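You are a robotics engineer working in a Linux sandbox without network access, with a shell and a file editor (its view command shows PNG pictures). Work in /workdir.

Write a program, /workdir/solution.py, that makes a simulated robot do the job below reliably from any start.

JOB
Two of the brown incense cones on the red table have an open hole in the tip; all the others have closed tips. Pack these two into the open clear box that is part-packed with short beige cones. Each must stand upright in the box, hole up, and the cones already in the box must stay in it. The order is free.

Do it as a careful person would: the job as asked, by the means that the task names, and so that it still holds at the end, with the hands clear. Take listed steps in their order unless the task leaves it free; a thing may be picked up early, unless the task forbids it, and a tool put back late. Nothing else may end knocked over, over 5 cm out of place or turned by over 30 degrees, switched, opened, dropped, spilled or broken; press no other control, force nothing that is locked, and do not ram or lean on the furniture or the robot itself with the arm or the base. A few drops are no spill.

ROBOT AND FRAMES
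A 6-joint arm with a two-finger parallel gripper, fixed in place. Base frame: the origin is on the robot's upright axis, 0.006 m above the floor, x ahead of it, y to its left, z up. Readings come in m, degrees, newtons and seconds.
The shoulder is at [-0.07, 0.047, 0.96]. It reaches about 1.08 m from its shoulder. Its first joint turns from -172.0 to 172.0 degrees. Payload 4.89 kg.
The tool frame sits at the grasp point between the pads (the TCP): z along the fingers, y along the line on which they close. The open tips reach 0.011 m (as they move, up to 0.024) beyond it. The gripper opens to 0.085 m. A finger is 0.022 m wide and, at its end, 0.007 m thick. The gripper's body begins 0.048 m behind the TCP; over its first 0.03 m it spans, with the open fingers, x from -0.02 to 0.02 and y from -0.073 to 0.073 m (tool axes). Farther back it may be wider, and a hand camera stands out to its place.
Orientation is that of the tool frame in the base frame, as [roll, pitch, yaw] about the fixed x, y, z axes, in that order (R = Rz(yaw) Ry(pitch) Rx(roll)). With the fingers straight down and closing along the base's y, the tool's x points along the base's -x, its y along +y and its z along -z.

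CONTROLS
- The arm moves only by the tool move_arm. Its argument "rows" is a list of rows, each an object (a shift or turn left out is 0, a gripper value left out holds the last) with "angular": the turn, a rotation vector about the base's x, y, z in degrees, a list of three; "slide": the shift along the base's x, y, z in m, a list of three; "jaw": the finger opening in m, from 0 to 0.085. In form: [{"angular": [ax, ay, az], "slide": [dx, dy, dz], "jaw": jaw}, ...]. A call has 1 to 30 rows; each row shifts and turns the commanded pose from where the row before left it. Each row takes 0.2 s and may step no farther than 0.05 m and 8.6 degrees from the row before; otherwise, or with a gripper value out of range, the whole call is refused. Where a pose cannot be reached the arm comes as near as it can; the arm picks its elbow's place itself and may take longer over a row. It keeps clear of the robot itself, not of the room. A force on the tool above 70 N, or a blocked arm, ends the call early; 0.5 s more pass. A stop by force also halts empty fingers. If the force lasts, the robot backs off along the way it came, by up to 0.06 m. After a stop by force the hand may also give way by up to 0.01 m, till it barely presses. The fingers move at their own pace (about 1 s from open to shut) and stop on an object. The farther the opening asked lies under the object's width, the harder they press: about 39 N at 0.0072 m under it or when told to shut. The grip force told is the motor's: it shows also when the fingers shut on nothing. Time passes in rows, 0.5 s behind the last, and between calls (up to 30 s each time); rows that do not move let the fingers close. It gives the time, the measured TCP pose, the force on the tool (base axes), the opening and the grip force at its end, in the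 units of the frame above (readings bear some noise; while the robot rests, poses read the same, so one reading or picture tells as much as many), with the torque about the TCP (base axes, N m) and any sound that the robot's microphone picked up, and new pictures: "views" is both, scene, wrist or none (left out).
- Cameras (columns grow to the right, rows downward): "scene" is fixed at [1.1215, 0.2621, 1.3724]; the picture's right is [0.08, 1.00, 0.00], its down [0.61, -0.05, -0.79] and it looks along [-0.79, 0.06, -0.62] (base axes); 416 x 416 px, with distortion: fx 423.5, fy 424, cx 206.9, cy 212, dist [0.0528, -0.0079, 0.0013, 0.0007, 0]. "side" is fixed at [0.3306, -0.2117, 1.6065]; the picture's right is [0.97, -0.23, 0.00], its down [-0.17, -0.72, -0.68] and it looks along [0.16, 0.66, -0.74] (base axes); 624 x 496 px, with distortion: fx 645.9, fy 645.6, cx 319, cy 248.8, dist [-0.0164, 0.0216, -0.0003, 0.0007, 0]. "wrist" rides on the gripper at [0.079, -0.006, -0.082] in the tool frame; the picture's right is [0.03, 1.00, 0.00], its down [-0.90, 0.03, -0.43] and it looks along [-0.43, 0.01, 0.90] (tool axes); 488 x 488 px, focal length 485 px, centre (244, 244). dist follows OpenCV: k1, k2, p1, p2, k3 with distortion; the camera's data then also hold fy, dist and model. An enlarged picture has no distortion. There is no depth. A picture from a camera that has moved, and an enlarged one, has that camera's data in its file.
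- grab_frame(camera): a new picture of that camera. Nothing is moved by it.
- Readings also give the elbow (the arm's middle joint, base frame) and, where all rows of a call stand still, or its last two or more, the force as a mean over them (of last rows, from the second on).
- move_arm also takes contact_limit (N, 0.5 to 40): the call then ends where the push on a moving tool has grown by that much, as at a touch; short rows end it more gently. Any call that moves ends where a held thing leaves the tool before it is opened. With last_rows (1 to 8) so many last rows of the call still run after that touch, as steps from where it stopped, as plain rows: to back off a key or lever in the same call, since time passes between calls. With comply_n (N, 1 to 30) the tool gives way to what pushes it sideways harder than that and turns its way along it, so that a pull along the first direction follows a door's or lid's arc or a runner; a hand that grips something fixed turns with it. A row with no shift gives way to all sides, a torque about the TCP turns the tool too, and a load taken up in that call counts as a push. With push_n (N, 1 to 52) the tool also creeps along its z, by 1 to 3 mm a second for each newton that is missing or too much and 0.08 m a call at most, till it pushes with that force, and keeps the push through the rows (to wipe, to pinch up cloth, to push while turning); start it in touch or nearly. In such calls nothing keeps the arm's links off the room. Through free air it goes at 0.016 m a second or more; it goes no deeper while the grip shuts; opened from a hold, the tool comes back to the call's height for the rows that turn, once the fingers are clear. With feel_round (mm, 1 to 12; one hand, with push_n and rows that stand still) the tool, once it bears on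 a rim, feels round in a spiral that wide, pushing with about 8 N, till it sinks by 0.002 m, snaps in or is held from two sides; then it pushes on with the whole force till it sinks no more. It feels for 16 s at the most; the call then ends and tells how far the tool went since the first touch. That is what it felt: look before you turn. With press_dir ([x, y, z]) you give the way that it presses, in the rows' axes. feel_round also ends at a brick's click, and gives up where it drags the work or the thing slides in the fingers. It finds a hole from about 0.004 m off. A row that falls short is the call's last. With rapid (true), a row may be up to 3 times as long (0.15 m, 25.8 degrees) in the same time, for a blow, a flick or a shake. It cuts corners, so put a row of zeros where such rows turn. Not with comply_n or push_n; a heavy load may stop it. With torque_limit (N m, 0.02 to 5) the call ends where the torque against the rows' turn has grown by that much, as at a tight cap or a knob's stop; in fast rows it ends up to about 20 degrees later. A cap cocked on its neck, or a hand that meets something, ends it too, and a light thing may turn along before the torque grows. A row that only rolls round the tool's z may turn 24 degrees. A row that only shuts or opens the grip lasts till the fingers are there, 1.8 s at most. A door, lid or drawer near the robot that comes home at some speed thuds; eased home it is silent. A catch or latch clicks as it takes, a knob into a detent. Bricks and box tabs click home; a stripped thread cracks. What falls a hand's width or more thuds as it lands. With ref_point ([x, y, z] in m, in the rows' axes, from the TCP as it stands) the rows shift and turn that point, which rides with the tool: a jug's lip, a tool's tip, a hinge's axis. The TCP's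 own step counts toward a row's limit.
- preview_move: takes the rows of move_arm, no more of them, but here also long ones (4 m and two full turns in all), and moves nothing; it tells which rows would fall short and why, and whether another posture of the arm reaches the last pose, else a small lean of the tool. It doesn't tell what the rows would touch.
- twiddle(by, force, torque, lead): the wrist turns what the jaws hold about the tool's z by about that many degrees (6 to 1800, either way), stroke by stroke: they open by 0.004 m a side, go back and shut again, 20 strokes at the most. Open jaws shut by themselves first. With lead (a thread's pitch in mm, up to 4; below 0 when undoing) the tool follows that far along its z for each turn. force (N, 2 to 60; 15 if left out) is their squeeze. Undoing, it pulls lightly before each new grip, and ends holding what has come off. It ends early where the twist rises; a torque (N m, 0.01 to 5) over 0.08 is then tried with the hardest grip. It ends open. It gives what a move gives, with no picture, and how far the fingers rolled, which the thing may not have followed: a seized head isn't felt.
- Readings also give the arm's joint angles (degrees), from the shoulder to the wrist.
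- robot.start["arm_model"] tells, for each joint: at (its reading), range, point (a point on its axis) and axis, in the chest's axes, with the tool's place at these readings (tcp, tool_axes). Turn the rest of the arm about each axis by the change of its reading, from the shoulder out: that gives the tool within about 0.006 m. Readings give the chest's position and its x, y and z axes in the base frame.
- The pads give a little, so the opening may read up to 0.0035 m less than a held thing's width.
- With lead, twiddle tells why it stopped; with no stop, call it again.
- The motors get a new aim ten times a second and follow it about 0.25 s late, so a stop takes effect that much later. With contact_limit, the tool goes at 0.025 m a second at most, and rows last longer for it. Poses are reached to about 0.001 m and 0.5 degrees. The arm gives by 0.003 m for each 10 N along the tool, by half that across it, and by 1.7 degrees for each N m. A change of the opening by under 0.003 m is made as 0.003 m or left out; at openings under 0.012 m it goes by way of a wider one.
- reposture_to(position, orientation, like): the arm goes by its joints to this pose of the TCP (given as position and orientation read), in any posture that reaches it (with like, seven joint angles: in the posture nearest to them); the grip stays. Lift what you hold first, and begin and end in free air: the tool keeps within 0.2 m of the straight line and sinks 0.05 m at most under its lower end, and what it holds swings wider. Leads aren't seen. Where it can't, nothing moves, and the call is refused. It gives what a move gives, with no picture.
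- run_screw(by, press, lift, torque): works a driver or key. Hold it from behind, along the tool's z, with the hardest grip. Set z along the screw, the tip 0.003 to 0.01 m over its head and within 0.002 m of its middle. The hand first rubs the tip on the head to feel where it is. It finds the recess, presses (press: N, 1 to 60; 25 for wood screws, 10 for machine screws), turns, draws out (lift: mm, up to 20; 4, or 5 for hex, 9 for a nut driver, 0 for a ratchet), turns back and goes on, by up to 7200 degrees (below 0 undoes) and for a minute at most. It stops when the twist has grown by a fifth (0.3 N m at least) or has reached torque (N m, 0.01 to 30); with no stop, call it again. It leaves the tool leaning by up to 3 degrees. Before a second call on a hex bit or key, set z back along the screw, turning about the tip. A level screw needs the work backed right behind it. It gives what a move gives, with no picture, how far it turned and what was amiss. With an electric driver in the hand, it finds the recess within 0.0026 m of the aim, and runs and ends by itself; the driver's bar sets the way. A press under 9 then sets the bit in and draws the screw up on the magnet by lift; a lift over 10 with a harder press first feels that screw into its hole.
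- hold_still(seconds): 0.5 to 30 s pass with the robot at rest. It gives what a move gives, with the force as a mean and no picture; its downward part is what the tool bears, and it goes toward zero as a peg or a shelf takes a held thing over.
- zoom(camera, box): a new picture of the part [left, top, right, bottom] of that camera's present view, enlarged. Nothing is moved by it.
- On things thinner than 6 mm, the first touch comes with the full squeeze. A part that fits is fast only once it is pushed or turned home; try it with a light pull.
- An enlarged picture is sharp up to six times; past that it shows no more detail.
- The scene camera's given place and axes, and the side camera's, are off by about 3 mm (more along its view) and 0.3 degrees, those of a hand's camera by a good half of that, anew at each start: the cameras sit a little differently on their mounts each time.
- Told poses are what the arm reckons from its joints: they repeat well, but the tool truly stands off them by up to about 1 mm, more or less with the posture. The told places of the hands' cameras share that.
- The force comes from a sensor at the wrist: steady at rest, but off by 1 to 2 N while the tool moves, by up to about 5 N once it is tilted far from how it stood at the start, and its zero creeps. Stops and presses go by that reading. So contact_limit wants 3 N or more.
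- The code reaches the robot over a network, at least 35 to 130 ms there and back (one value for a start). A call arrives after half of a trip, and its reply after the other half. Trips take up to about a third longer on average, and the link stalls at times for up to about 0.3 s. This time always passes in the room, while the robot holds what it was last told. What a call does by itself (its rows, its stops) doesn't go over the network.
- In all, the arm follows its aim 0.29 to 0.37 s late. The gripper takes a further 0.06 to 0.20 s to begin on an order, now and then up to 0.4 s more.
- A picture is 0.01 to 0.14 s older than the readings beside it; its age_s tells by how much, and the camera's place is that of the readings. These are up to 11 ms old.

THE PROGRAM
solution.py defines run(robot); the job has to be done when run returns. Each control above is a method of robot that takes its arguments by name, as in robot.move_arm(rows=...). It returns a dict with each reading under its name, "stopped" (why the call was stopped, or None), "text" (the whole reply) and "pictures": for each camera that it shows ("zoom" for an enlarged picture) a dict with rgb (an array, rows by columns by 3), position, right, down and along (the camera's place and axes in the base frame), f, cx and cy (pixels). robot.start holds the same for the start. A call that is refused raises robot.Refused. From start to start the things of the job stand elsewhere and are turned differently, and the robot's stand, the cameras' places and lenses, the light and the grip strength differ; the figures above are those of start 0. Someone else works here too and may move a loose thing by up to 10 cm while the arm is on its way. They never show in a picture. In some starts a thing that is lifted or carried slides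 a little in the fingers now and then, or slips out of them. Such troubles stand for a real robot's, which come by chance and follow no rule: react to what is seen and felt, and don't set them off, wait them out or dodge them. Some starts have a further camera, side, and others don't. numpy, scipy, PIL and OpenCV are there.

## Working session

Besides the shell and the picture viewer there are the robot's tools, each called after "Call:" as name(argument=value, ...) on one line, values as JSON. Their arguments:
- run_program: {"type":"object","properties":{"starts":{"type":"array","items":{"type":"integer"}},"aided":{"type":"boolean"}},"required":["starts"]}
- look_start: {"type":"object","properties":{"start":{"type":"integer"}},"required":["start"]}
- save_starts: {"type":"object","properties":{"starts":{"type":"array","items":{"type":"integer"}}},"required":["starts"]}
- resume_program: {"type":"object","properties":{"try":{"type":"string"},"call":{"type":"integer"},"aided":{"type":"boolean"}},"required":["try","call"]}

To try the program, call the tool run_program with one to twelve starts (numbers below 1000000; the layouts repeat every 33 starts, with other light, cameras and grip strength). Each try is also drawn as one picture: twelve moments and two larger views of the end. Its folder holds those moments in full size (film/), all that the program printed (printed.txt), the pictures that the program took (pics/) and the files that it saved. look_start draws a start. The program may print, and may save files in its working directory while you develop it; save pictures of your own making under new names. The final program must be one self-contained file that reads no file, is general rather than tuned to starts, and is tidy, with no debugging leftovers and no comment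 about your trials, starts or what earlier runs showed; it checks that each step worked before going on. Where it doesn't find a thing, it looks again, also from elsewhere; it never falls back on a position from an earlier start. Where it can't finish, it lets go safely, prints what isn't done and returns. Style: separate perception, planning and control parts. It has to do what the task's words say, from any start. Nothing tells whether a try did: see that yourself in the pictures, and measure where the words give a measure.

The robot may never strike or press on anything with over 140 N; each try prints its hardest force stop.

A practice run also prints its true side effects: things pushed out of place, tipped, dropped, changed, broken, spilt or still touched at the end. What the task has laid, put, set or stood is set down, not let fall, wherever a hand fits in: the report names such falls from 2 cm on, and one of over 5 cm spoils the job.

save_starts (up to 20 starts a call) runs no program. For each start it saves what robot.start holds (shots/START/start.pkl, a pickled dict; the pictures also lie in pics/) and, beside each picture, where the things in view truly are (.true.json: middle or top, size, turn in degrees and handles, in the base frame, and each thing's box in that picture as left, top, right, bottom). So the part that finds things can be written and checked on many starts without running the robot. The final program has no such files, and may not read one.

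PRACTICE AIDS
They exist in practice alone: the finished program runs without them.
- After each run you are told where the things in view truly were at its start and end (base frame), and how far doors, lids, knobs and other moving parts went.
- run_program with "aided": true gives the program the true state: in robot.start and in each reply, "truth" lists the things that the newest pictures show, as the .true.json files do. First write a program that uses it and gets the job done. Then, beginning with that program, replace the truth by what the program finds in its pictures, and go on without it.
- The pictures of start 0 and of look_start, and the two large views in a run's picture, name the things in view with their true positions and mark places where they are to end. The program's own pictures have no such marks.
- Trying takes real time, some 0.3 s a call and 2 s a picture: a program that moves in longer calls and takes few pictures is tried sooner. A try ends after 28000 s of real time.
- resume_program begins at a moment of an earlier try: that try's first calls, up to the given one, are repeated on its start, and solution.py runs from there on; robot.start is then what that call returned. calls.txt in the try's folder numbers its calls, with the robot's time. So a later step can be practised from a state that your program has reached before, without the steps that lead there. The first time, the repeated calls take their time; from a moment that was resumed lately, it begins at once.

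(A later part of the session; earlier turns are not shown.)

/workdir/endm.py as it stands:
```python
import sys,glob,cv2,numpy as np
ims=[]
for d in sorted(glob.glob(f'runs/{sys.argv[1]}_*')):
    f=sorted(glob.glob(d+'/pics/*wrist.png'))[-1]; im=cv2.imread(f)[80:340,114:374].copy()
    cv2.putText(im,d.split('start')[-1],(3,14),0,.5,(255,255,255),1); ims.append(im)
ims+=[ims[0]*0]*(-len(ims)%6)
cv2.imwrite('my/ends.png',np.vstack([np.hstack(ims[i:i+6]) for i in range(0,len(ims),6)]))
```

Call:
run_program(starts=[124,125,126,127,128,129,130,131,132,133,134,135], aided=false)

```text
start 124: the program ran to its end; ended at 259 s after 90 calls; force stops 0; side effects: none; picture: runs/036_start124/film.png
truly, at the start (base frame, m): dark hollow-tipped incense cone middle [0.296, 0.633, 0.77], turned -179.0 degrees; open box top [0.714, 0.248, 0.752], turned -31.0 degrees; dark hollow-tipped incense cone middle [0.637, 0.742, 0.774], turned -91.0 degrees; short incense cone middle [0.683, 0.239, 0.769], turned -31.0 degrees; short incense cone middle [0.667, 0.252, 0.767], turned -31.0 degrees
truly, at the end (base frame, m): dark hollow-tipped incense cone middle [0.728, 0.212, 0.772], turned -57.0 degrees; open box top [0.714, 0.247, 0.752], turned -31.0 degrees; dark hollow-tipped incense cone middle [0.704, 0.225, 0.776], turned 27.0 degrees; short incense cone middle [0.695, 0.275, 0.772], turned -29.0 degrees; short incense cone middle [0.683, 0.238, 0.769], turned -31.0 degrees; short incense cone middle [0.667, 0.251, 0.767], turned -31.0 degrees; short incense cone middle [0.712, 0.264, 0.767], turned -30.0 degrees; short incense cone middle [0.678, 0.271, 0.767], turned -31.0 degrees; part-packed cone box middle [0.714, 0.247, 0.773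], turned -31.0 degrees; short incense cone middle [0.731, 0.253, 0.769], turned -30.0 degrees; short incense cone middle [0.696, 0.258, 0.766], turned -29.0 degrees; short incense cone middle [0.715, 0.248, 0.768], turned -29.0 degrees; short incense cone middle [0.69, 0.289, 0.77], turned -30.0 degrees; short incense cone middle [0.71, 0.279, 0.769], turned -30.0 degrees; short incense cone middle [0.749, 0.243, 0.769], turned -31.0 degrees; short incense cone middle [0.734, 0.236, 0.77], turned -31.0 degrees
Setback: the cone has slipped out of the fingers.
Setback: the cone is not where it was.
Setback: the cone has slipped out of the fingers.
Both hollow cones stand in the box, hole up.

start 125: the program ran to its end; ended at 168 s after 68 calls; force stops 0; side effects: none; picture: runs/036_start125/film.png
truly, at the start (base frame, m): dark hollow-tipped incense cone middle [0.574, 0.693, 0.786], turned 75.0 degrees; open box top [0.656, 0.255, 0.768], turned -56.0 degrees; dark hollow-tipped incense cone middle [0.563, 0.76, 0.789], turned -34.0 degrees; mottled tan incense cone middle [0.552, 0.386, 0.788], turned -49.0 degrees; mottled tan incense cone middle [0.518, 0.409, 0.782], turned -49.0 degrees; mottled tan incense cone middle [0.54, 0.406, 0.783], turned -49.0 degrees; mottled tan incense cone middle [0.51, 0.429, 0.782], turned -49.0 degrees; mottled tan incense cone middle [0.563, 0.406, 0.788], turned -49.0 degrees; mottled tan incense cone middle [0.517, 0.451, 0.788], turned -49.0 degrees; mottled tan incense cone middle [0.577, 0.388, 0.785], turned -49.0 degrees; mottled tan incense cone middle [0.532, 0.434, 0.782], turned -49.0 degrees; mottled tan incense cone middle [0.552, 0.425, 0.782], turned -49.0 degrees; mottled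 tan incense cone middle [0.591, 0.369, 0.784], turned -49.0 degrees; mottled tan incense cone middle [0.585, 0.409, 0.783], turned -49.0 degrees; mottled tan incense cone middle [0.574, 0.428, 0.784], turned -49.0 degrees; mottled tan incense cone middle [0.599, 0.391, 0.787], turned -49.0 degrees
truly, at the end (base frame, m): dark hollow-tipped incense cone middle [0.654, 0.216, 0.788], turned 66.0 degrees; open box top [0.656, 0.255, 0.768], turned -56.0 degrees; dark hollow-tipped incense cone middle [0.639, 0.24, 0.791], turned -16.0 degrees; short incense cone middle [0.651, 0.289, 0.789], turned -54.0 degrees; short incense cone middle [0.653, 0.304, 0.785], turned -55.0 degrees; short incense cone middle [0.662, 0.272, 0.783], turned -56.0 degrees; short incense cone middle [0.666, 0.286, 0.785], turned -56.0 degrees; short incense cone middle [0.674, 0.254, 0.785], turned -56.0 degrees; short incense cone middle [0.633, 0.292, 0.783], turned -56.0 degrees; short incense cone middle [0.679, 0.27, 0.783], turned -56.0 degrees; short incense cone middle [0.645, 0.273, 0.782], turned -54.0 degrees; part-packed cone box middle [0.656, 0.255, 0.789], turned -56.0 degrees; mottled tan incense cone middle [0.658, 0.388, 0.788], turned -49.0 degrees; short incense cone middle [0.686, 0.237, 0.785], turned -55.0 degrees; short incense cone middle [0.658, 0.256, 0.784], turned -55.0 degrees; mottled tan incense cone middle [0.678, 0.393, 0.788], turned -49.0 degrees
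Both hollow cones stand in the box, hole up.

start 126: the program ran to its end; ended at 227 s after 89 calls; force stops 0; side effects: none; picture: runs/036_start126/film.png
truly, at the start (base frame, m): dark hollow-tipped incense cone middle [0.342, 0.524, 0.777], turned 56.0 degrees; open box top [0.641, 0.33, 0.759], turned -50.0 degrees; dark hollow-tipped incense cone middle [0.529, 0.744, 0.78], turned -101.0 degrees; mottled tan incense cone middle [0.482, 0.469, 0.773], turned -45.0 degrees; mottled tan incense cone middle [0.471, 0.488, 0.773], turned -45.0 degrees; mottled tan incense cone middle [0.517, 0.448, 0.779], turned -45.0 degrees; mottled tan incense cone middle [0.504, 0.468, 0.774], turned -45.0 degrees; mottled tan incense cone middle [0.421, 0.544, 0.773], turned -2.0 degrees; mottled tan incense cone middle [0.477, 0.51, 0.779], turned -45.0 degrees; mottled tan incense cone middle [0.494, 0.495, 0.773], turned -45.0 degrees; mottled tan incense cone middle [0.527, 0.469, 0.779], turned -45.0 degrees; pale slim incense cone middle [0.339, 0.59, 0.776], turned -13.0 degrees; mottled tan incense cone middle [0.514, 0.487, 0.773], turned -45.0 degrees; mottled tan incense cone middle [0.541, 0.452, 0.776], turned -45.0 degrees; mottled tan incense cone middle [0.498, 0.517, 0.774], turned -45.0 degrees; mottled tan incense cone middle [0.484, 0.533, 0.773], turned -45.0 degrees
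truly, at the end (base frame, m): dark hollow-tipped incense cone middle [0.642, 0.292, 0.779], turned -23.0 degrees; open box top [0.641, 0.33, 0.759], turned -50.0 degrees; dark hollow-tipped incense cone middle [0.625, 0.313, 0.782], turned 78.0 degrees; short incense cone middle [0.632, 0.362, 0.78], turned -49.0 degrees; short incense cone middle [0.61, 0.332, 0.776], turned -50.0 degrees; short incense cone middle [0.598, 0.349, 0.774], turned -50.0 degrees; part-packed cone box middle [0.641, 0.33, 0.78], turned -50.0 degrees; short incense cone middle [0.645, 0.346, 0.774], turned -50.0 degrees; short incense cone middle [0.659, 0.33, 0.776], turned -50.0 degrees; short incense cone middle [0.628, 0.346, 0.773], turned -49.0 degrees; short incense cone middle [0.615, 0.364, 0.774], turned -50.0 degrees; short incense cone middle [0.643, 0.33, 0.775], turned -49.0 degrees; short incense cone middle [0.672, 0.315, 0.776], turned -50.0 degrees; short incense cone middle [0.656, 0.313, 0.777], turned -50.0 degrees; short incense cone middle [0.648, 0.361, 0.776], turned -50.0 degrees; short incense cone middle [0.633, 0.378, 0.776], turned -49.0 degrees
Setback: the cone has slipped out of the fingers.
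Setback: the cone has slid in the fingers.
Both hollow cones stand in the box, hole up.

start 127: the program ran to its end; ended at 693 s after 251 calls; force stops 0; side effects: none; picture: runs/036_start127/film.png
truly, at the start (base frame, m): dark hollow-tipped incense cone middle [0.351, 0.543, 0.77], turned -74.0 degrees; open box top [0.659, 0.234, 0.752], turned -63.0 degrees; dark hollow-tipped incense cone middle [0.505, 0.749, 0.773], turned -24.0 degrees; short incense cone middle [0.68, 0.196, 0.769], turned -63.0 degrees; short incense cone middle [0.629, 0.242, 0.769], turned -63.0 degrees; short incense cone middle [0.67, 0.214, 0.77], turned -63.0 degrees; short incense cone middle [0.686, 0.212, 0.769], turned -62.0 degrees; part-packed cone box middle [0.659, 0.234, 0.773], turned -63.0 degrees; short incense cone middle [0.661, 0.234, 0.768], turned -62.0 degrees; short incense cone middle [0.677, 0.23, 0.769], turned -63.0 degrees; short incense cone middle [0.622, 0.262, 0.767], turned -63.0 degrees; short incense cone middle [0.7, 0.206, 0.769], turned -62.0 degrees; short incense cone middle [0.65, 0.253, 0.766], turned -61.0 degrees; short incense cone middle [0.667, 0.249, 0.767], turned -63.0 degrees; short incense cone middle [0.658, 0.267, 0.773], turned -62.0 degrees; short incense cone middle [0.692, 0.226, 0.766], turned -63.0 degrees
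truly, at the end (base frame, m): dark hollow-tipped incense cone middle [0.653, 0.194, 0.772], turned 24.0 degrees; open box top [0.659, 0.234, 0.752], turned -63.0 degrees; dark hollow-tipped incense cone middle [0.638, 0.222, 0.775], turned 48.0 degrees; short incense cone middle [0.658, 0.267, 0.773], turned -61.0 degrees; short incense cone middle [0.677, 0.23, 0.769], turned -63.0 degrees; short incense cone middle [0.667, 0.249, 0.767], turned -63.0 degrees; short incense cone middle [0.673, 0.263, 0.769], turned -63.0 degrees; short incense cone middle [0.686, 0.212, 0.769], turned -62.0 degrees; short incense cone middle [0.661, 0.282, 0.769], turned -62.0 degrees; short incense cone middle [0.683, 0.245, 0.767], turned -63.0 degrees; part-packed cone box middle [0.659, 0.234, 0.773], turned -63.0 degrees; short incense cone middle [0.692, 0.226, 0.766], turned -63.0 degrees; short incense cone middle [0.649, 0.253, 0.766], turned -61.0 degrees; short incense cone middle [0.641, 0.273, 0.767], turned -63.0 degrees; short incense cone middle [0.661, 0.234, 0.768], turned -62.0 degrees; short incense cone middle [0.67, 0.214, 0.77], turned -63.0 degrees
Setback: the cone has slipped out of the fingers.
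Setback: the cone has slid in the fingers.
Setback: the cone has slipped out of the fingers.
Setback: the cone has slipped out of the fingers.
Setback: the cone has slipped out of the fingers.
Setback: the cone has slid in the fingers.
Setback: the cone has slipped out of the fingers.
Setback: the cone has slipped out of the fingers.
Both hollow cones stand in the box, hole up.

start 128: the program ran to its end; ended at 143 s after 53 calls; force stops 0; side effects: none; picture: runs/036_start128/film.png
truly, at the start (base frame, m): dark hollow-tipped incense cone middle [0.558, 0.82, 0.772], turned 20.0 degrees; open box top [0.696, 0.341, 0.754], turned -37.0 degrees; dark hollow-tipped incense cone middle [0.324, 0.623, 0.775], turned -178.0 degrees; pale slim incense cone middle [0.332, 0.675, 0.77], turned -72.0 degrees; pale slim incense cone middle [0.381, 0.619, 0.77], turned 1.0 degrees; pale slim incense cone middle [0.341, 0.713, 0.773], turned -45.0 degrees; pale slim incense cone middle [0.394, 0.681, 0.77], turned -43.0 degrees; pale slim incense cone middle [0.418, 0.648, 0.771], turned -43.0 degrees; pale slim incense cone middle [0.39, 0.702, 0.77], turned -43.0 degrees; pale slim incense cone middle [0.454, 0.588, 0.771], turned -64.0 degrees; pale slim incense cone middle [0.412, 0.694, 0.77], turned -43.0 degrees; pale slim incense cone middle [0.439, 0.647, 0.771], turned -43.0 degrees; pale slim incense cone middle [0.432, 0.668, 0.77], turned -43.0 degrees; pale slim incense cone middle [0.407, 0.716, 0.77], turned -43.0 degrees; pale slim incense cone middle [0.432, 0.689, 0.77], turned -43.0 degrees; clear box lid middle [0.372, 0.809, 0.805], turned -42.0 degrees
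truly, at the end (base frame, m): dark hollow-tipped incense cone middle [0.703, 0.307, 0.774], turned -9.0 degrees; open box top [0.696, 0.341, 0.754], turned -37.0 degrees; dark hollow-tipped incense cone middle [0.68, 0.318, 0.777], turned 164.0 degrees; short incense cone middle [0.68, 0.371, 0.775], turned -36.0 degrees; short incense cone middle [0.677, 0.386, 0.771], turned -37.0 degrees; short incense cone middle [0.696, 0.358, 0.769], turned -37.0 degrees; short incense cone middle [0.695, 0.373, 0.771], turned -37.0 degrees; short incense cone middle [0.662, 0.368, 0.769], turned -37.0 degrees; short incense cone middle [0.713, 0.345, 0.771], turned -37.0 degrees; short incense cone middle [0.679, 0.354, 0.768], turned -36.0 degrees; mottled tan incense cone middle [0.637, 0.46, 0.774], turned -43.0 degrees; part-packed cone box middle [0.696, 0.341, 0.775], turned -37.0 degrees; short incense cone middle [0.712, 0.361, 0.769], turned -37.0 degrees; mottled tan incense cone middle [0.678, 0.48, 0.774], turned -43.0 degrees; short incense cone middle [0.65, 0.35, 0.769], turned -37.0 degrees; mottled tan incense cone middle [0.659, 0.469, 0.768], turned -43.0 degrees
Both hollow cones stand in the box, hole up.

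start 129: the program ran to its end; ended at 183 s after 63 calls; force stops 0; side effects: none; picture: runs/036_start129/film.png
truly, at the start (base frame, m): dark hollow-tipped incense cone middle [0.59, 0.732, 0.785], turned 15.0 degrees; open box top [0.652, 0.306, 0.767], turned -43.0 degrees; dark hollow-tipped incense cone middle [0.322, 0.552, 0.788], turned -117.0 degrees; short incense cone middle [0.62, 0.304, 0.783], turned -43.0 degrees; short incense cone middle [0.607, 0.32, 0.781], turned -43.0 degrees; part-packed cone box middle [0.652, 0.306, 0.787], turned -43.0 degrees; short incense cone middle [0.684, 0.277, 0.783], turned -43.0 degrees; short incense cone middle [0.669, 0.292, 0.784], turned -43.0 degrees; short incense cone middle [0.685, 0.295, 0.783], turned -42.0 degrees; short incense cone middle [0.669, 0.309, 0.783], turned -43.0 degrees; short incense cone middle [0.653, 0.307, 0.782], turned -42.0 degrees; short incense cone middle [0.639, 0.337, 0.788], turned -42.0 degrees; short incense cone middle [0.636, 0.321, 0.78], turned -41.0 degrees; short incense cone middle [0.653, 0.323, 0.781], turned -43.0 degrees; short incense cone middle [0.621, 0.336, 0.781], turned -43.0 degrees; short incense cone middle [0.699, 0.294, 0.783], turned -42.0 degrees
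truly, at the end (base frame, m): dark hollow-tipped incense cone middle [0.657, 0.266, 0.787], turned 157.0 degrees; open box top [0.652, 0.306, 0.767], turned -43.0 degrees; dark hollow-tipped incense cone middle [0.633, 0.286, 0.79], turned -128.0 degrees; short incense cone middle [0.639, 0.337, 0.787], turned -41.0 degrees; short incense cone middle [0.653, 0.323, 0.781], turned -43.0 degrees; short incense cone middle [0.637, 0.352, 0.784], turned -42.0 degrees; short incense cone middle [0.669, 0.309, 0.783], turned -43.0 degrees; short incense cone middle [0.654, 0.338, 0.783], turned -43.0 degrees; short incense cone middle [0.67, 0.325, 0.781], turned -43.0 degrees; short incense cone middle [0.621, 0.336, 0.781], turned -43.0 degrees; short incense cone middle [0.685, 0.295, 0.783], turned -42.0 degrees; part-packed cone box middle [0.652, 0.306, 0.787], turned -43.0 degrees; short incense cone middle [0.636, 0.321, 0.78], turned -41.0 degrees; mottled tan incense cone middle [0.641, 0.438, 0.786], turned -47.0 degrees; mottled tan incense cone middle [0.661, 0.443, 0.786], turned -47.0 degrees; short incense cone middle [0.685, 0.311, 0.78], turned -43.0 degrees
Setback: the cone is not where it was.
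Both hollow cones stand in the box, hole up.

start 130: the program ran to its end; ended at 157 s after 57 calls; force stops 0; side effects: none; picture: runs/036_start130/film.png
truly, at the start (base frame, m): dark hollow-tipped incense cone middle [0.569, 0.744, 0.778], turned -90.0 degrees; open box top [0.662, 0.213, 0.76], turned -53.0 degrees; dark hollow-tipped incense cone middle [0.306, 0.572, 0.781], turned -86.0 degrees; mottled tan incense cone middle [0.508, 0.388, 0.774], turned -46.0 degrees; mottled tan incense cone middle [0.498, 0.408, 0.774], turned -46.0 degrees; mottled tan incense cone middle [0.504, 0.43, 0.779], turned -46.0 degrees; mottled tan incense cone middle [0.53, 0.387, 0.774], turned -46.0 degrees; mottled tan incense cone middle [0.542, 0.367, 0.779], turned -46.0 degrees; mottled tan incense cone middle [0.489, 0.447, 0.774], turned -46.0 degrees; mottled tan incense cone middle [0.52, 0.414, 0.774], turned -46.0 degrees; pale slim incense cone middle [0.449, 0.482, 0.776], turned -36.0 degrees; pale slim incense cone middle [0.409, 0.498, 0.777], turned -80.0 degrees; mottled tan incense cone middle [0.553, 0.388, 0.779], turned -46.0 degrees; mottled tan incense cone middle [0.541, 0.406, 0.774], turned -46.0 degrees; mottled tan incense cone middle [0.526, 0.436, 0.774], turned -46.0 degrees; mottled tan incense cone middle [0.511, 0.453, 0.774], turned -46.0 degrees
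truly, at the end (base frame, m): dark hollow-tipped incense cone middle [0.663, 0.176, 0.78], turned 63.0 degrees; open box top [0.662, 0.213, 0.76], turned -53.0 degrees; dark hollow-tipped incense cone middle [0.644, 0.2, 0.783], turned 71.0 degrees; short incense cone middle [0.655, 0.246, 0.78], turned -53.0 degrees; short incense cone middle [0.63, 0.217, 0.776], turned -53.0 degrees; part-packed cone box middle [0.662, 0.213, 0.78], turned -53.0 degrees; short incense cone middle [0.62, 0.235, 0.774], turned -54.0 degrees; short incense cone middle [0.68, 0.212, 0.776], turned -53.0 degrees; short incense cone middle [0.667, 0.229, 0.774], turned -53.0 degrees; short incense cone middle [0.649, 0.23, 0.774], turned -52.0 degrees; short incense cone middle [0.663, 0.214, 0.775], turned -52.0 degrees; short incense cone middle [0.637, 0.248, 0.774], turned -53.0 degrees; short incense cone middle [0.693, 0.196, 0.776], turned -54.0 degrees; short incense cone middle [0.676, 0.196, 0.777], turned -54.0 degrees; short incense cone middle [0.67, 0.244, 0.776], turned -53.0 degrees; short incense cone middle [0.689, 0.178, 0.776], turned -53.0 degrees
Both hollow cones stand in the box, hole up.

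start 131: the program ran to its end; ended at 238 s after 84 calls; force stops 0; side effects: none; picture: runs/036_start131/film.png
truly, at the start (base frame, m): dark hollow-tipped incense cone middle [0.44, 0.847, 0.78], turned 130.0 degrees; open box top [0.648, 0.343, 0.762], turned -52.0 degrees; dark hollow-tipped incense cone middle [0.467, 0.783, 0.783], turned -2.0 degrees; short incense cone middle [0.617, 0.346, 0.779], turned -52.0 degrees; short incense cone middle [0.606, 0.364, 0.777], turned -52.0 degrees; part-packed cone box middle [0.648, 0.343, 0.783], turned -52.0 degrees; short incense cone middle [0.663, 0.326, 0.78], turned -53.0 degrees; short incense cone middle [0.676, 0.309, 0.779], turned -52.0 degrees; short incense cone middle [0.65, 0.343, 0.778], turned -52.0 degrees; short incense cone middle [0.666, 0.342, 0.779], turned -52.0 degrees; short incense cone middle [0.636, 0.36, 0.776], turned -51.0 degrees; short incense cone middle [0.641, 0.376, 0.783], turned -51.0 degrees; short incense cone middle [0.679, 0.326, 0.779], turned -52.0 degrees; short incense cone middle [0.653, 0.359, 0.777], turned -52.0 degrees; short incense cone middle [0.623, 0.378, 0.777], turned -52.0 degrees; short incense cone middle [0.693, 0.323, 0.779], turned -52.0 degrees
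truly, at the end (base frame, m): dark hollow-tipped incense cone middle [0.647, 0.305, 0.782], turned -55.0 degrees; open box top [0.648, 0.343, 0.762], turned -52.0 degrees; dark hollow-tipped incense cone middle [0.632, 0.324, 0.785], turned -19.0 degrees; short incense cone middle [0.641, 0.376, 0.783], turned -51.0 degrees; short incense cone middle [0.653, 0.359, 0.777], turned -52.0 degrees; short incense cone middle [0.642, 0.391, 0.779], turned -51.0 degrees; short incense cone middle [0.656, 0.374, 0.779], turned -52.0 degrees; short incense cone middle [0.623, 0.378, 0.777], turned -52.0 degrees; short incense cone middle [0.666, 0.342, 0.779], turned -52.0 degrees; short incense cone middle [0.636, 0.36, 0.776], turned -51.0 degrees; part-packed cone box middle [0.648, 0.343, 0.783], turned -52.0 degrees; short incense cone middle [0.67, 0.358, 0.777], turned -52.0 degrees; short incense cone middle [0.606, 0.364, 0.777], turned -52.0 degrees; short incense cone middle [0.617, 0.346, 0.779], turned -52.0 degrees; short incense cone middle [0.65, 0.343, 0.778], turned -52.0 degrees; short incense cone middle [0.679, 0.326, 0.779], turned -52.0 degrees
Setback: the cone is not where it was.
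Setback: the cone has slid in the fingers.
Both hollow cones stand in the box, hole up.

start 132: the program ran to its end; ended at 198 s after 67 calls; force stops 0; side effects: none; picture: runs/036_start132/film.png
truly, at the start (base frame, m): dark hollow-tipped incense cone middle [0.264, 0.668, 0.773], turned 168.0 degrees; open box top [0.665, 0.204, 0.755], turned -38.0 degrees; dark hollow-tipped incense cone middle [0.409, 0.41, 0.777], turned 142.0 degrees; pale slim incense cone middle [0.365, 0.568, 0.774], turned -47.0 degrees; pale slim incense cone middle [0.384, 0.548, 0.771], turned -47.0 degrees; pale slim incense cone middle [0.387, 0.571, 0.771], turned -47.0 degrees; pale slim incense cone middle [0.409, 0.487, 0.772], turned -8.0 degrees; pale slim incense cone middle [0.385, 0.592, 0.771], turned -47.0 degrees; pale slim incense cone middle [0.404, 0.557, 0.771], turned -47.0 degrees; clear box lid middle [0.375, 0.701, 0.806], turned -46.0 degrees; pale slim incense cone middle [0.406, 0.583, 0.771], turned -47.0 degrees; clear box lid middle [0.375, 0.701, 0.802], turned -46.0 degrees; clear box lid middle [0.375, 0.701, 0.798], turned -46.0 degrees; pale slim incense cone middle [0.403, 0.605, 0.771], turned -47.0 degrees; pale slim incense cone middle [0.425, 0.555, 0.771], turned -47.0 degrees; pale slim incense cone middle [0.43, 0.534, 0.772], turned -47.0 degrees
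truly, at the end (base frame, m): dark hollow-tipped incense cone middle [0.676, 0.168, 0.775], turned -34.0 degrees; open box top [0.665, 0.204, 0.755], turned -38.0 degrees; dark hollow-tipped incense cone middle [0.653, 0.185, 0.779], turned -29.0 degrees; short incense cone middle [0.649, 0.234, 0.776], turned -37.0 degrees; short incense cone middle [0.633, 0.199, 0.772], turned -38.0 degrees; short incense cone middle [0.619, 0.214, 0.77], turned -38.0 degrees; part-packed cone box middle [0.665, 0.204, 0.776], turned -38.0 degrees; short incense cone middle [0.665, 0.221, 0.77], turned -38.0 degrees; short incense cone middle [0.682, 0.208, 0.772], turned -38.0 degrees; short incense cone middle [0.648, 0.217, 0.769], turned -37.0 degrees; short incense cone middle [0.632, 0.232, 0.77], turned -38.0 degrees; short incense cone middle [0.666, 0.205, 0.771], turned -38.0 degrees; short incense cone middle [0.698, 0.196, 0.772], turned -38.0 degrees; short incense cone middle [0.683, 0.191, 0.773], turned -39.0 degrees; short incense cone middle [0.665, 0.237, 0.772], turned -38.0 degrees; short incense cone middle [0.647, 0.249, 0.773], turned -37.0 degrees
Setback: the cone is not where it was.
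Both hollow cones stand in the box, hole up.

start 133: the program ran to its end; ended at 208 s after 70 calls; force stops 0; side effects: none; picture: runs/036_start133/film.png
truly, at the start (base frame, m): dark hollow-tipped incense cone middle [0.619, 0.682, 0.782], turned 87.0 degrees; open box top [0.656, 0.197, 0.764], turned -40.0 degrees; dark hollow-tipped incense cone middle [0.268, 0.7, 0.785], turned 83.0 degrees; short incense cone middle [0.625, 0.193, 0.78], turned -40.0 degrees; short incense cone middle [0.689, 0.187, 0.78], turned -40.0 degrees; short incense cone middle [0.673, 0.2, 0.78], turned -40.0 degrees; part-packed cone box middle [0.656, 0.197, 0.784], turned -40.0 degrees; short incense cone middle [0.69, 0.17, 0.78], turned -40.0 degrees; short incense cone middle [0.674, 0.183, 0.781], turned -40.0 degrees; short incense cone middle [0.642, 0.227, 0.785], turned -39.0 degrees; short incense cone middle [0.657, 0.214, 0.778], turned -40.0 degrees; short incense cone middle [0.657, 0.198, 0.779], turned -39.0 degrees; short incense cone middle [0.61, 0.209, 0.778], turned -40.0 degrees; short incense cone middle [0.64, 0.211, 0.777], turned -39.0 degrees; short incense cone middle [0.704, 0.187, 0.78], turned -40.0 degrees; short incense cone middle [0.624, 0.226, 0.778], turned -40.0 degrees
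truly, at the end (base frame, m): dark hollow-tipped incense cone middle [0.662, 0.159, 0.784], turned 34.0 degrees; open box top [0.655, 0.196, 0.764], turned -40.0 degrees; dark hollow-tipped incense cone middle [0.641, 0.173, 0.787], turned 49.0 degrees; short incense cone middle [0.641, 0.226, 0.784], turned -39.0 degrees; short incense cone middle [0.656, 0.213, 0.778], turned -40.0 degrees; short incense cone middle [0.639, 0.242, 0.781], turned -39.0 degrees; short incense cone middle [0.673, 0.199, 0.78], turned -40.0 degrees; short incense cone middle [0.657, 0.228, 0.78], turned -40.0 degrees; short incense cone middle [0.673, 0.216, 0.778], turned -40.0 degrees; short incense cone middle [0.623, 0.225, 0.778], turned -40.0 degrees; part-packed cone box middle [0.655, 0.196, 0.784], turned -40.0 degrees; short incense cone middle [0.639, 0.21, 0.777], turned -39.0 degrees; short incense cone middle [0.689, 0.186, 0.78], turned -40.0 degrees; short incense cone middle [0.657, 0.197, 0.779], turned -39.0 degrees; short incense cone middle [0.689, 0.202, 0.777], turned -40.0 degrees; short incense cone middle [0.624, 0.192, 0.78], turned -40.0 degrees
Setback: the cone is not where it was.
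Both hollow cones stand in the box, hole up.

start 134: the program ran to its end; ended at 267 s after 104 calls; force stops 0; side effects: none; picture: runs/036_start134/film.png
truly, at the start (base frame, m): dark hollow-tipped incense cone middle [0.595, 0.695, 0.78], turned 39.0 degrees; open box top [0.67, 0.182, 0.762], turned -51.0 degrees; dark hollow-tipped incense cone middle [0.377, 0.489, 0.783], turned 118.0 degrees; pale slim incense cone middle [0.359, 0.559, 0.778], turned -70.0 degrees; pale slim incense cone middle [0.423, 0.528, 0.778], turned -35.0 degrees; pale slim incense cone middle [0.405, 0.581, 0.78], turned -51.0 degrees; pale slim incense cone middle [0.38, 0.608, 0.778], turned -53.0 degrees; pale slim incense cone middle [0.442, 0.566, 0.778], turned -51.0 degrees; pale slim incense cone middle [0.426, 0.603, 0.778], turned -51.0 degrees; pale slim incense cone middle [0.471, 0.52, 0.778], turned -51.0 degrees; pale slim incense cone middle [0.466, 0.541, 0.778], turned -51.0 degrees; pale slim incense cone middle [0.463, 0.562, 0.778], turned -51.0 degrees; pale slim incense cone middle [0.446, 0.592, 0.778], turned -51.0 degrees; pale slim incense cone middle [0.445, 0.614, 0.778], turned -51.0 degrees; pale slim incense cone middle [0.466, 0.583, 0.778], turned -51.0 degrees; pale slim incense cone middle [0.499, 0.49, 0.779], turned -38.0 degrees
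truly, at the end (base frame, m): dark hollow-tipped incense cone middle [0.668, 0.145, 0.782], turned -14.0 degrees; open box top [0.67, 0.182, 0.762], turned -51.0 degrees; dark hollow-tipped incense cone middle [0.653, 0.167, 0.785], turned 103.0 degrees; short incense cone middle [0.662, 0.214, 0.782], turned -50.0 degrees; short incense cone middle [0.688, 0.182, 0.778], turned -51.0 degrees; short incense cone middle [0.674, 0.198, 0.776], turned -51.0 degrees; short incense cone middle [0.701, 0.166, 0.778], turned -51.0 degrees; short incense cone middle [0.677, 0.213, 0.778], turned -51.0 degrees; short incense cone middle [0.691, 0.198, 0.776], turned -51.0 degrees; short incense cone middle [0.663, 0.23, 0.779], turned -50.0 degrees; part-packed cone box middle [0.67, 0.182, 0.782], turned -51.0 degrees; short incense cone middle [0.704, 0.181, 0.775], turned -51.0 degrees; short incense cone middle [0.671, 0.182, 0.777], turned -50.0 degrees; short incense cone middle [0.715, 0.163, 0.778], turned -51.0 degrees; short incense cone middle [0.657, 0.199, 0.776], turned -50.0 degrees; short incense cone middle [0.685, 0.165, 0.779], turned -51.0 degrees
Setback: the cone has slipped out of the fingers.
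Setback: the cone has slipped out of the fingers.
Setback: the cone has slid in the fingers.
Both hollow cones stand in the box, hole up.

start 135: the program ran to its end; ended at 185 s after 71 calls; force stops 0; side effects: none; picture: runs/036_start135/film.png
truly, at the start (base frame, m): dark hollow-tipped incense cone middle [0.554, 0.728, 0.79], turned 105.0 degrees; open box top [0.69, 0.278, 0.772], turned -48.0 degrees; dark hollow-tipped incense cone middle [0.3, 0.686, 0.793], turned 51.0 degrees; short incense cone middle [0.647, 0.295, 0.786], turned -48.0 degrees; short incense cone middle [0.659, 0.278, 0.788], turned -48.0 degrees; mottled tan incense cone middle [0.563, 0.404, 0.791], turned -44.0 degrees; mottled tan incense cone middle [0.528, 0.424, 0.786], turned -44.0 degrees; short incense cone middle [0.663, 0.311, 0.787], turned -48.0 degrees; short incense cone middle [0.68, 0.31, 0.793], turned -47.0 degrees; short incense cone middle [0.676, 0.294, 0.786], turned -47.0 degrees; mottled tan incense cone middle [0.55, 0.423, 0.786], turned -44.0 degrees; mottled tan incense cone middle [0.604, 0.391, 0.788], turned -44.0 degrees; part-packed cone box middle [0.69, 0.278, 0.792], turned -48.0 degrees; mottled tan incense cone middle [0.588, 0.408, 0.789], turned -44.0 degrees; mottled tan incense cone middle [0.517, 0.444, 0.786], turned -44.0 degrees; short incense cone middle [0.692, 0.278, 0.787], turned -47.0 degrees
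truly, at the end (base frame, m): dark hollow-tipped incense cone middle [0.693, 0.237, 0.792], turned 78.0 degrees; open box top [0.69, 0.278, 0.772], turned -48.0 degrees; dark hollow-tipped incense cone middle [0.673, 0.261, 0.795], turned 39.0 degrees; short incense cone middle [0.68, 0.31, 0.793], turned -46.0 degrees; short incense cone middle [0.694, 0.294, 0.786], turned -48.0 degrees; short incense cone middle [0.68, 0.325, 0.789], turned -47.0 degrees; short incense cone middle [0.696, 0.31, 0.788], turned -48.0 degrees; short incense cone middle [0.708, 0.278, 0.789], turned -48.0 degrees; short incense cone middle [0.663, 0.311, 0.787], turned -48.0 degrees; short incense cone middle [0.676, 0.294, 0.786], turned -47.0 degrees; part-packed cone box middle [0.69, 0.278, 0.792], turned -48.0 degrees; short incense cone middle [0.71, 0.295, 0.786], turned -48.0 degrees; short incense cone middle [0.647, 0.295, 0.786], turned -48.0 degrees; short incense cone middle [0.692, 0.278, 0.787], turned -47.0 degrees; short incense cone middle [0.659, 0.278, 0.788], turned -48.0 degrees; short incense cone middle [0.722, 0.264, 0.788], turned -48.0 degrees
Both hollow cones stand in the box, hole up.
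```

```bash
cd /workdir && python3 endm.py 036
```

```text
(no output)
```

View /workdir/my/ends.png

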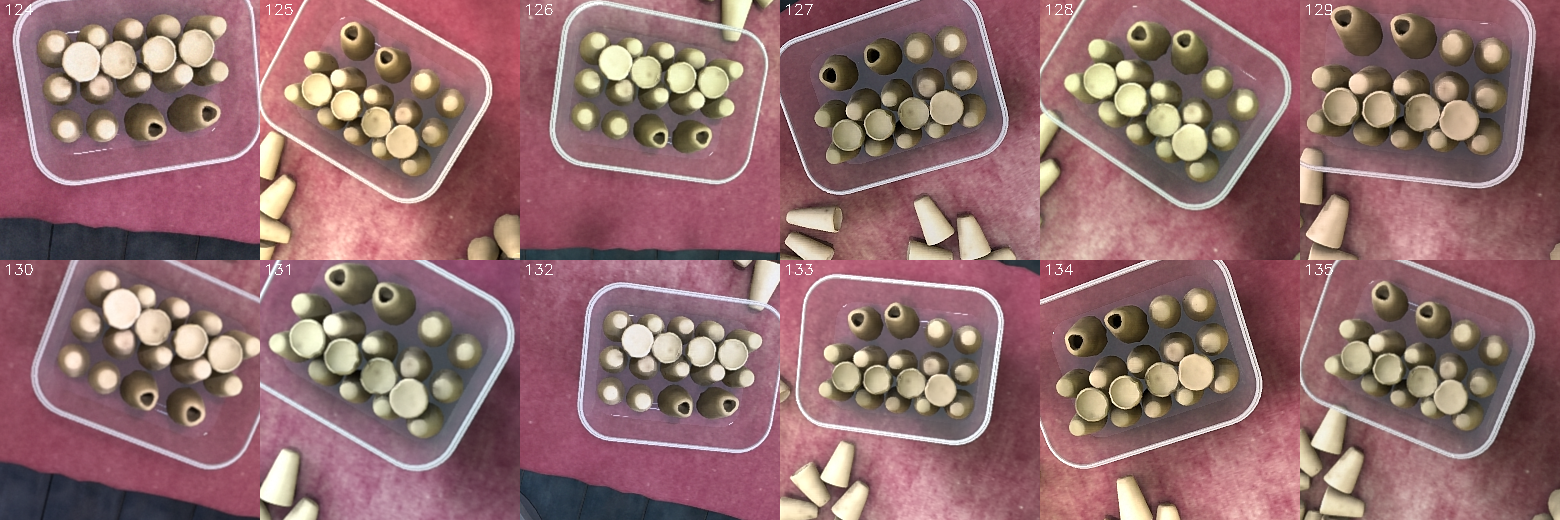

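View /workdir/runs/036_start127/film.png

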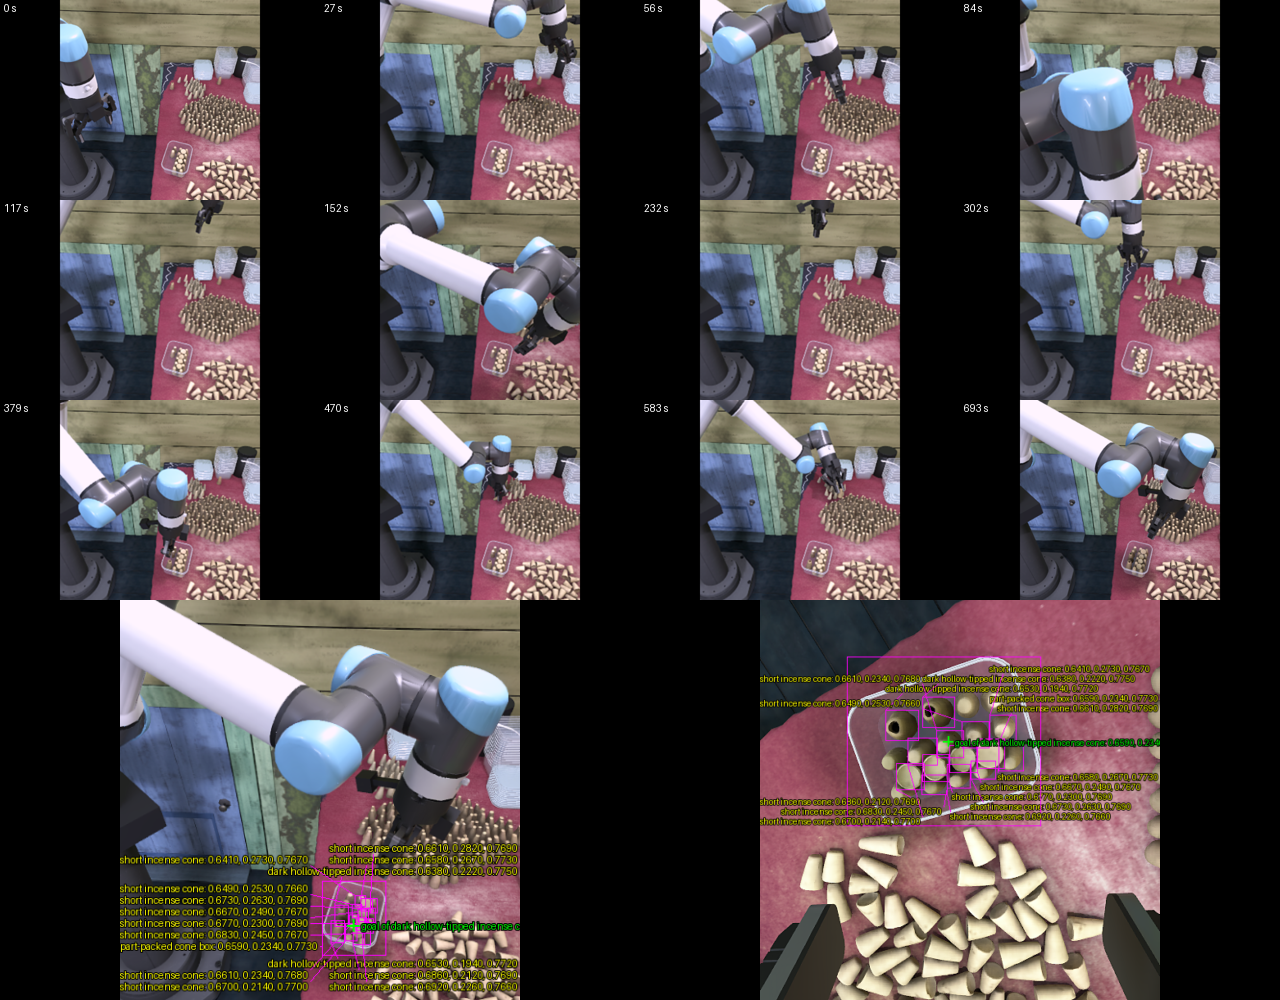

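```bash
cd /workdir && cmp solution.py runs/036_start135/solution.py && cmp solution.py runs/034_start100/solution.py && echo "identical to the tested file"; python3 -m py_compile solution.py && echo compiles; grep -nE "open\(|pickle|truth|\.save|imwrite|imread|np\.load|sleep|TODO|debug|start [0-9]|trial" solution.py; grep -nE "^(import|from) " solution.py; grep -n "print(" solution.py; head -20 solution.py; echo; for d in runs/034_* runs/035_* runs/036_*; do echo "$(basename $d) slipped=$(grep -c 'slipped out' $d/printed.txt) slid=$(grep -c 'has slid' $d/printed.txt) notthere=$(grep -c 'not where' $d/printed.txt) other=$(grep Setback $d/printed.txt | grep -vcE 'slipped out|has slid|not where') $(tail -1 $d/printed.txt | cut -c1-12)"; done
```

```text
identical to the tested file
compiles
7:from dataclasses import dataclass, field, replace
8:from functools import cached_property
9:from itertools import product
11:import cv2
12:import numpy as np
13:from scipy import ndimage
14:from scipy.optimize import least_squares
15:from scipy.sparse.csgraph import dijkstra
16:from scipy.spatial.transform import Rotation
446:    def footprint(self, z, cell, widest=42.0):
469:    grid = grid or view.footprint(z, 0.0007)
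641:def tan_footprint(views, grid, z, veiled):
659:    grid = grid or views[0].footprint(z, 0.0015, widest=38.0)
731:    grid = view.footprint(z, 0.0015, widest=50.0)
904:        covered = np.uint8(tan_footprint(views, grid, self.height + 0.004, inside) & (inside | (beyond > 0.012)))
932:        outline = view.footprint(self.height, 0.02, widest=55.0).points(0.0).reshape(-1, 3)
1640:                print(f"Setback: {trouble}.")
1974:                print(f"Setback: {trouble}.")
1982:        print("Both hollow cones stand in the box, hole up.")
1986:        print(f"Not done: {len(job.packed) if job else 0} of {CONES_WANTED} hollow cones are packed; {reason}.")
"""Pack the two hollow-tipped incense cones upright into the open, part-packed box.

The file has five parts: geometry, perception (pictures to things), planning
(things to hand poses), control (poses to robot calls) and the job itself.
Lengths are in metres and angles in degrees, in the robot's base frame.
"""
from dataclasses import dataclass, field, replace
from functools import cached_property
from itertools import product

import cv2
import numpy as np
from scipy import ndimage
from scipy.optimize import least_squares
from scipy.sparse.csgraph import dijkstra
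from scipy.spatial.transform import Rotation

UP = np.array([0.0, 0.0, 1.0])

# Nominal sizes of the things; the fits refine them.

034_start100 slipped=0 slid=0 notthere=0 other=0 Both hollow 
034_start101 slipped=0 slid=0 notthere=0 other=0 Both hollow 
034_start102 slipped=4 slid=0 notthere=0 other=0 Both hollow 
034_start103 slipped=0 slid=0 notthere=1 other=0 Both hollow 
034_start104 slipped=0 slid=0 notthere=1 other=0 Both hollow 
034_start105 slipped=0 slid=0 notthere=1 other=0 Both hollow 
034_start106 slipped=0 slid=0 notthere=0 other=0 Both hollow 
034_start107 slipped=3 slid=0 notthere=0 other=0 Both hollow 
034_start108 slipped=0 slid=0 notthere=0 other=0 Both hollow 
034_start109 slipped=0 slid=0 notthere=0 other=0 Both hollow 
034_start110 slipped=0 slid=0 notthere=0 other=0 Both hollow 
034_start111 slipped=0 slid=0 notthere=1 other=0 Both hollow 
035_start112 slipped=0 slid=0 notthere=0 other=0 Both hollow 
035_start113 slipped=3 slid=2 notthere=0 other=0 Both hollow 
035_start114 slipped=0 slid=0 notthere=0 other=0 Both hollow 
035_start115 slipped=0 slid=0 notthere=1 other=0 Both hollow 
035_start116 slipped=0 slid=0 notthere=0 other=0 Both hollow 
035_start117 slipped=0 slid=0 notthere=0 other=0 Both hollow 
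035_start118 slipped=0 slid=0 notthere=1 other=0 Both hollow 
035_start119 slipped=0 slid=0 notthere=1 other=0 Both hollow 
035_start120 slipped=1 slid=0 notthere=1 other=0 Not done: 1 
035_start121 slipped=5 slid=0 notthere=1 other=0 Both hollow 
035_start122 slipped=0 slid=0 notthere=0 other=0 Both hollow 
035_start123 slipped=3 slid=0 notthere=1 other=0 Both hollow 
036_start124 slipped=2 slid=0 notthere=1 other=0 Both hollow 
036_start125 slipped=0 slid=0 notthere=0 other=0 Both hollow 
036_start126 slipped=1 slid=1 notthere=0 other=0 Both hollow 
036_start127 slipped=6 slid=2 notthere=0 other=0 Both hollow 
036_start128 slipped=0 slid=0 notthere=0 other=0 Both hollow 
036_start129 slipped=0 slid=0 notthere=1 other=0 Both hollow 
036_start130 slipped=0 slid=0 notthere=0 other=0 Both hollow 
036_start131 slipped=0 slid=1 notthere=1 other=0 Both hollow 
036_start132 slipped=0 slid=0 notthere=1 other=0 Both hollow 
036_start133 slipped=0 slid=0 notthere=1 other=0 Both hollow 
036_start134 slipped=2 slid=1 notthere=0 other=0 Both hollow 
036_start135 slipped=0 slid=0 notthere=0 other=0 Both hollow 
```

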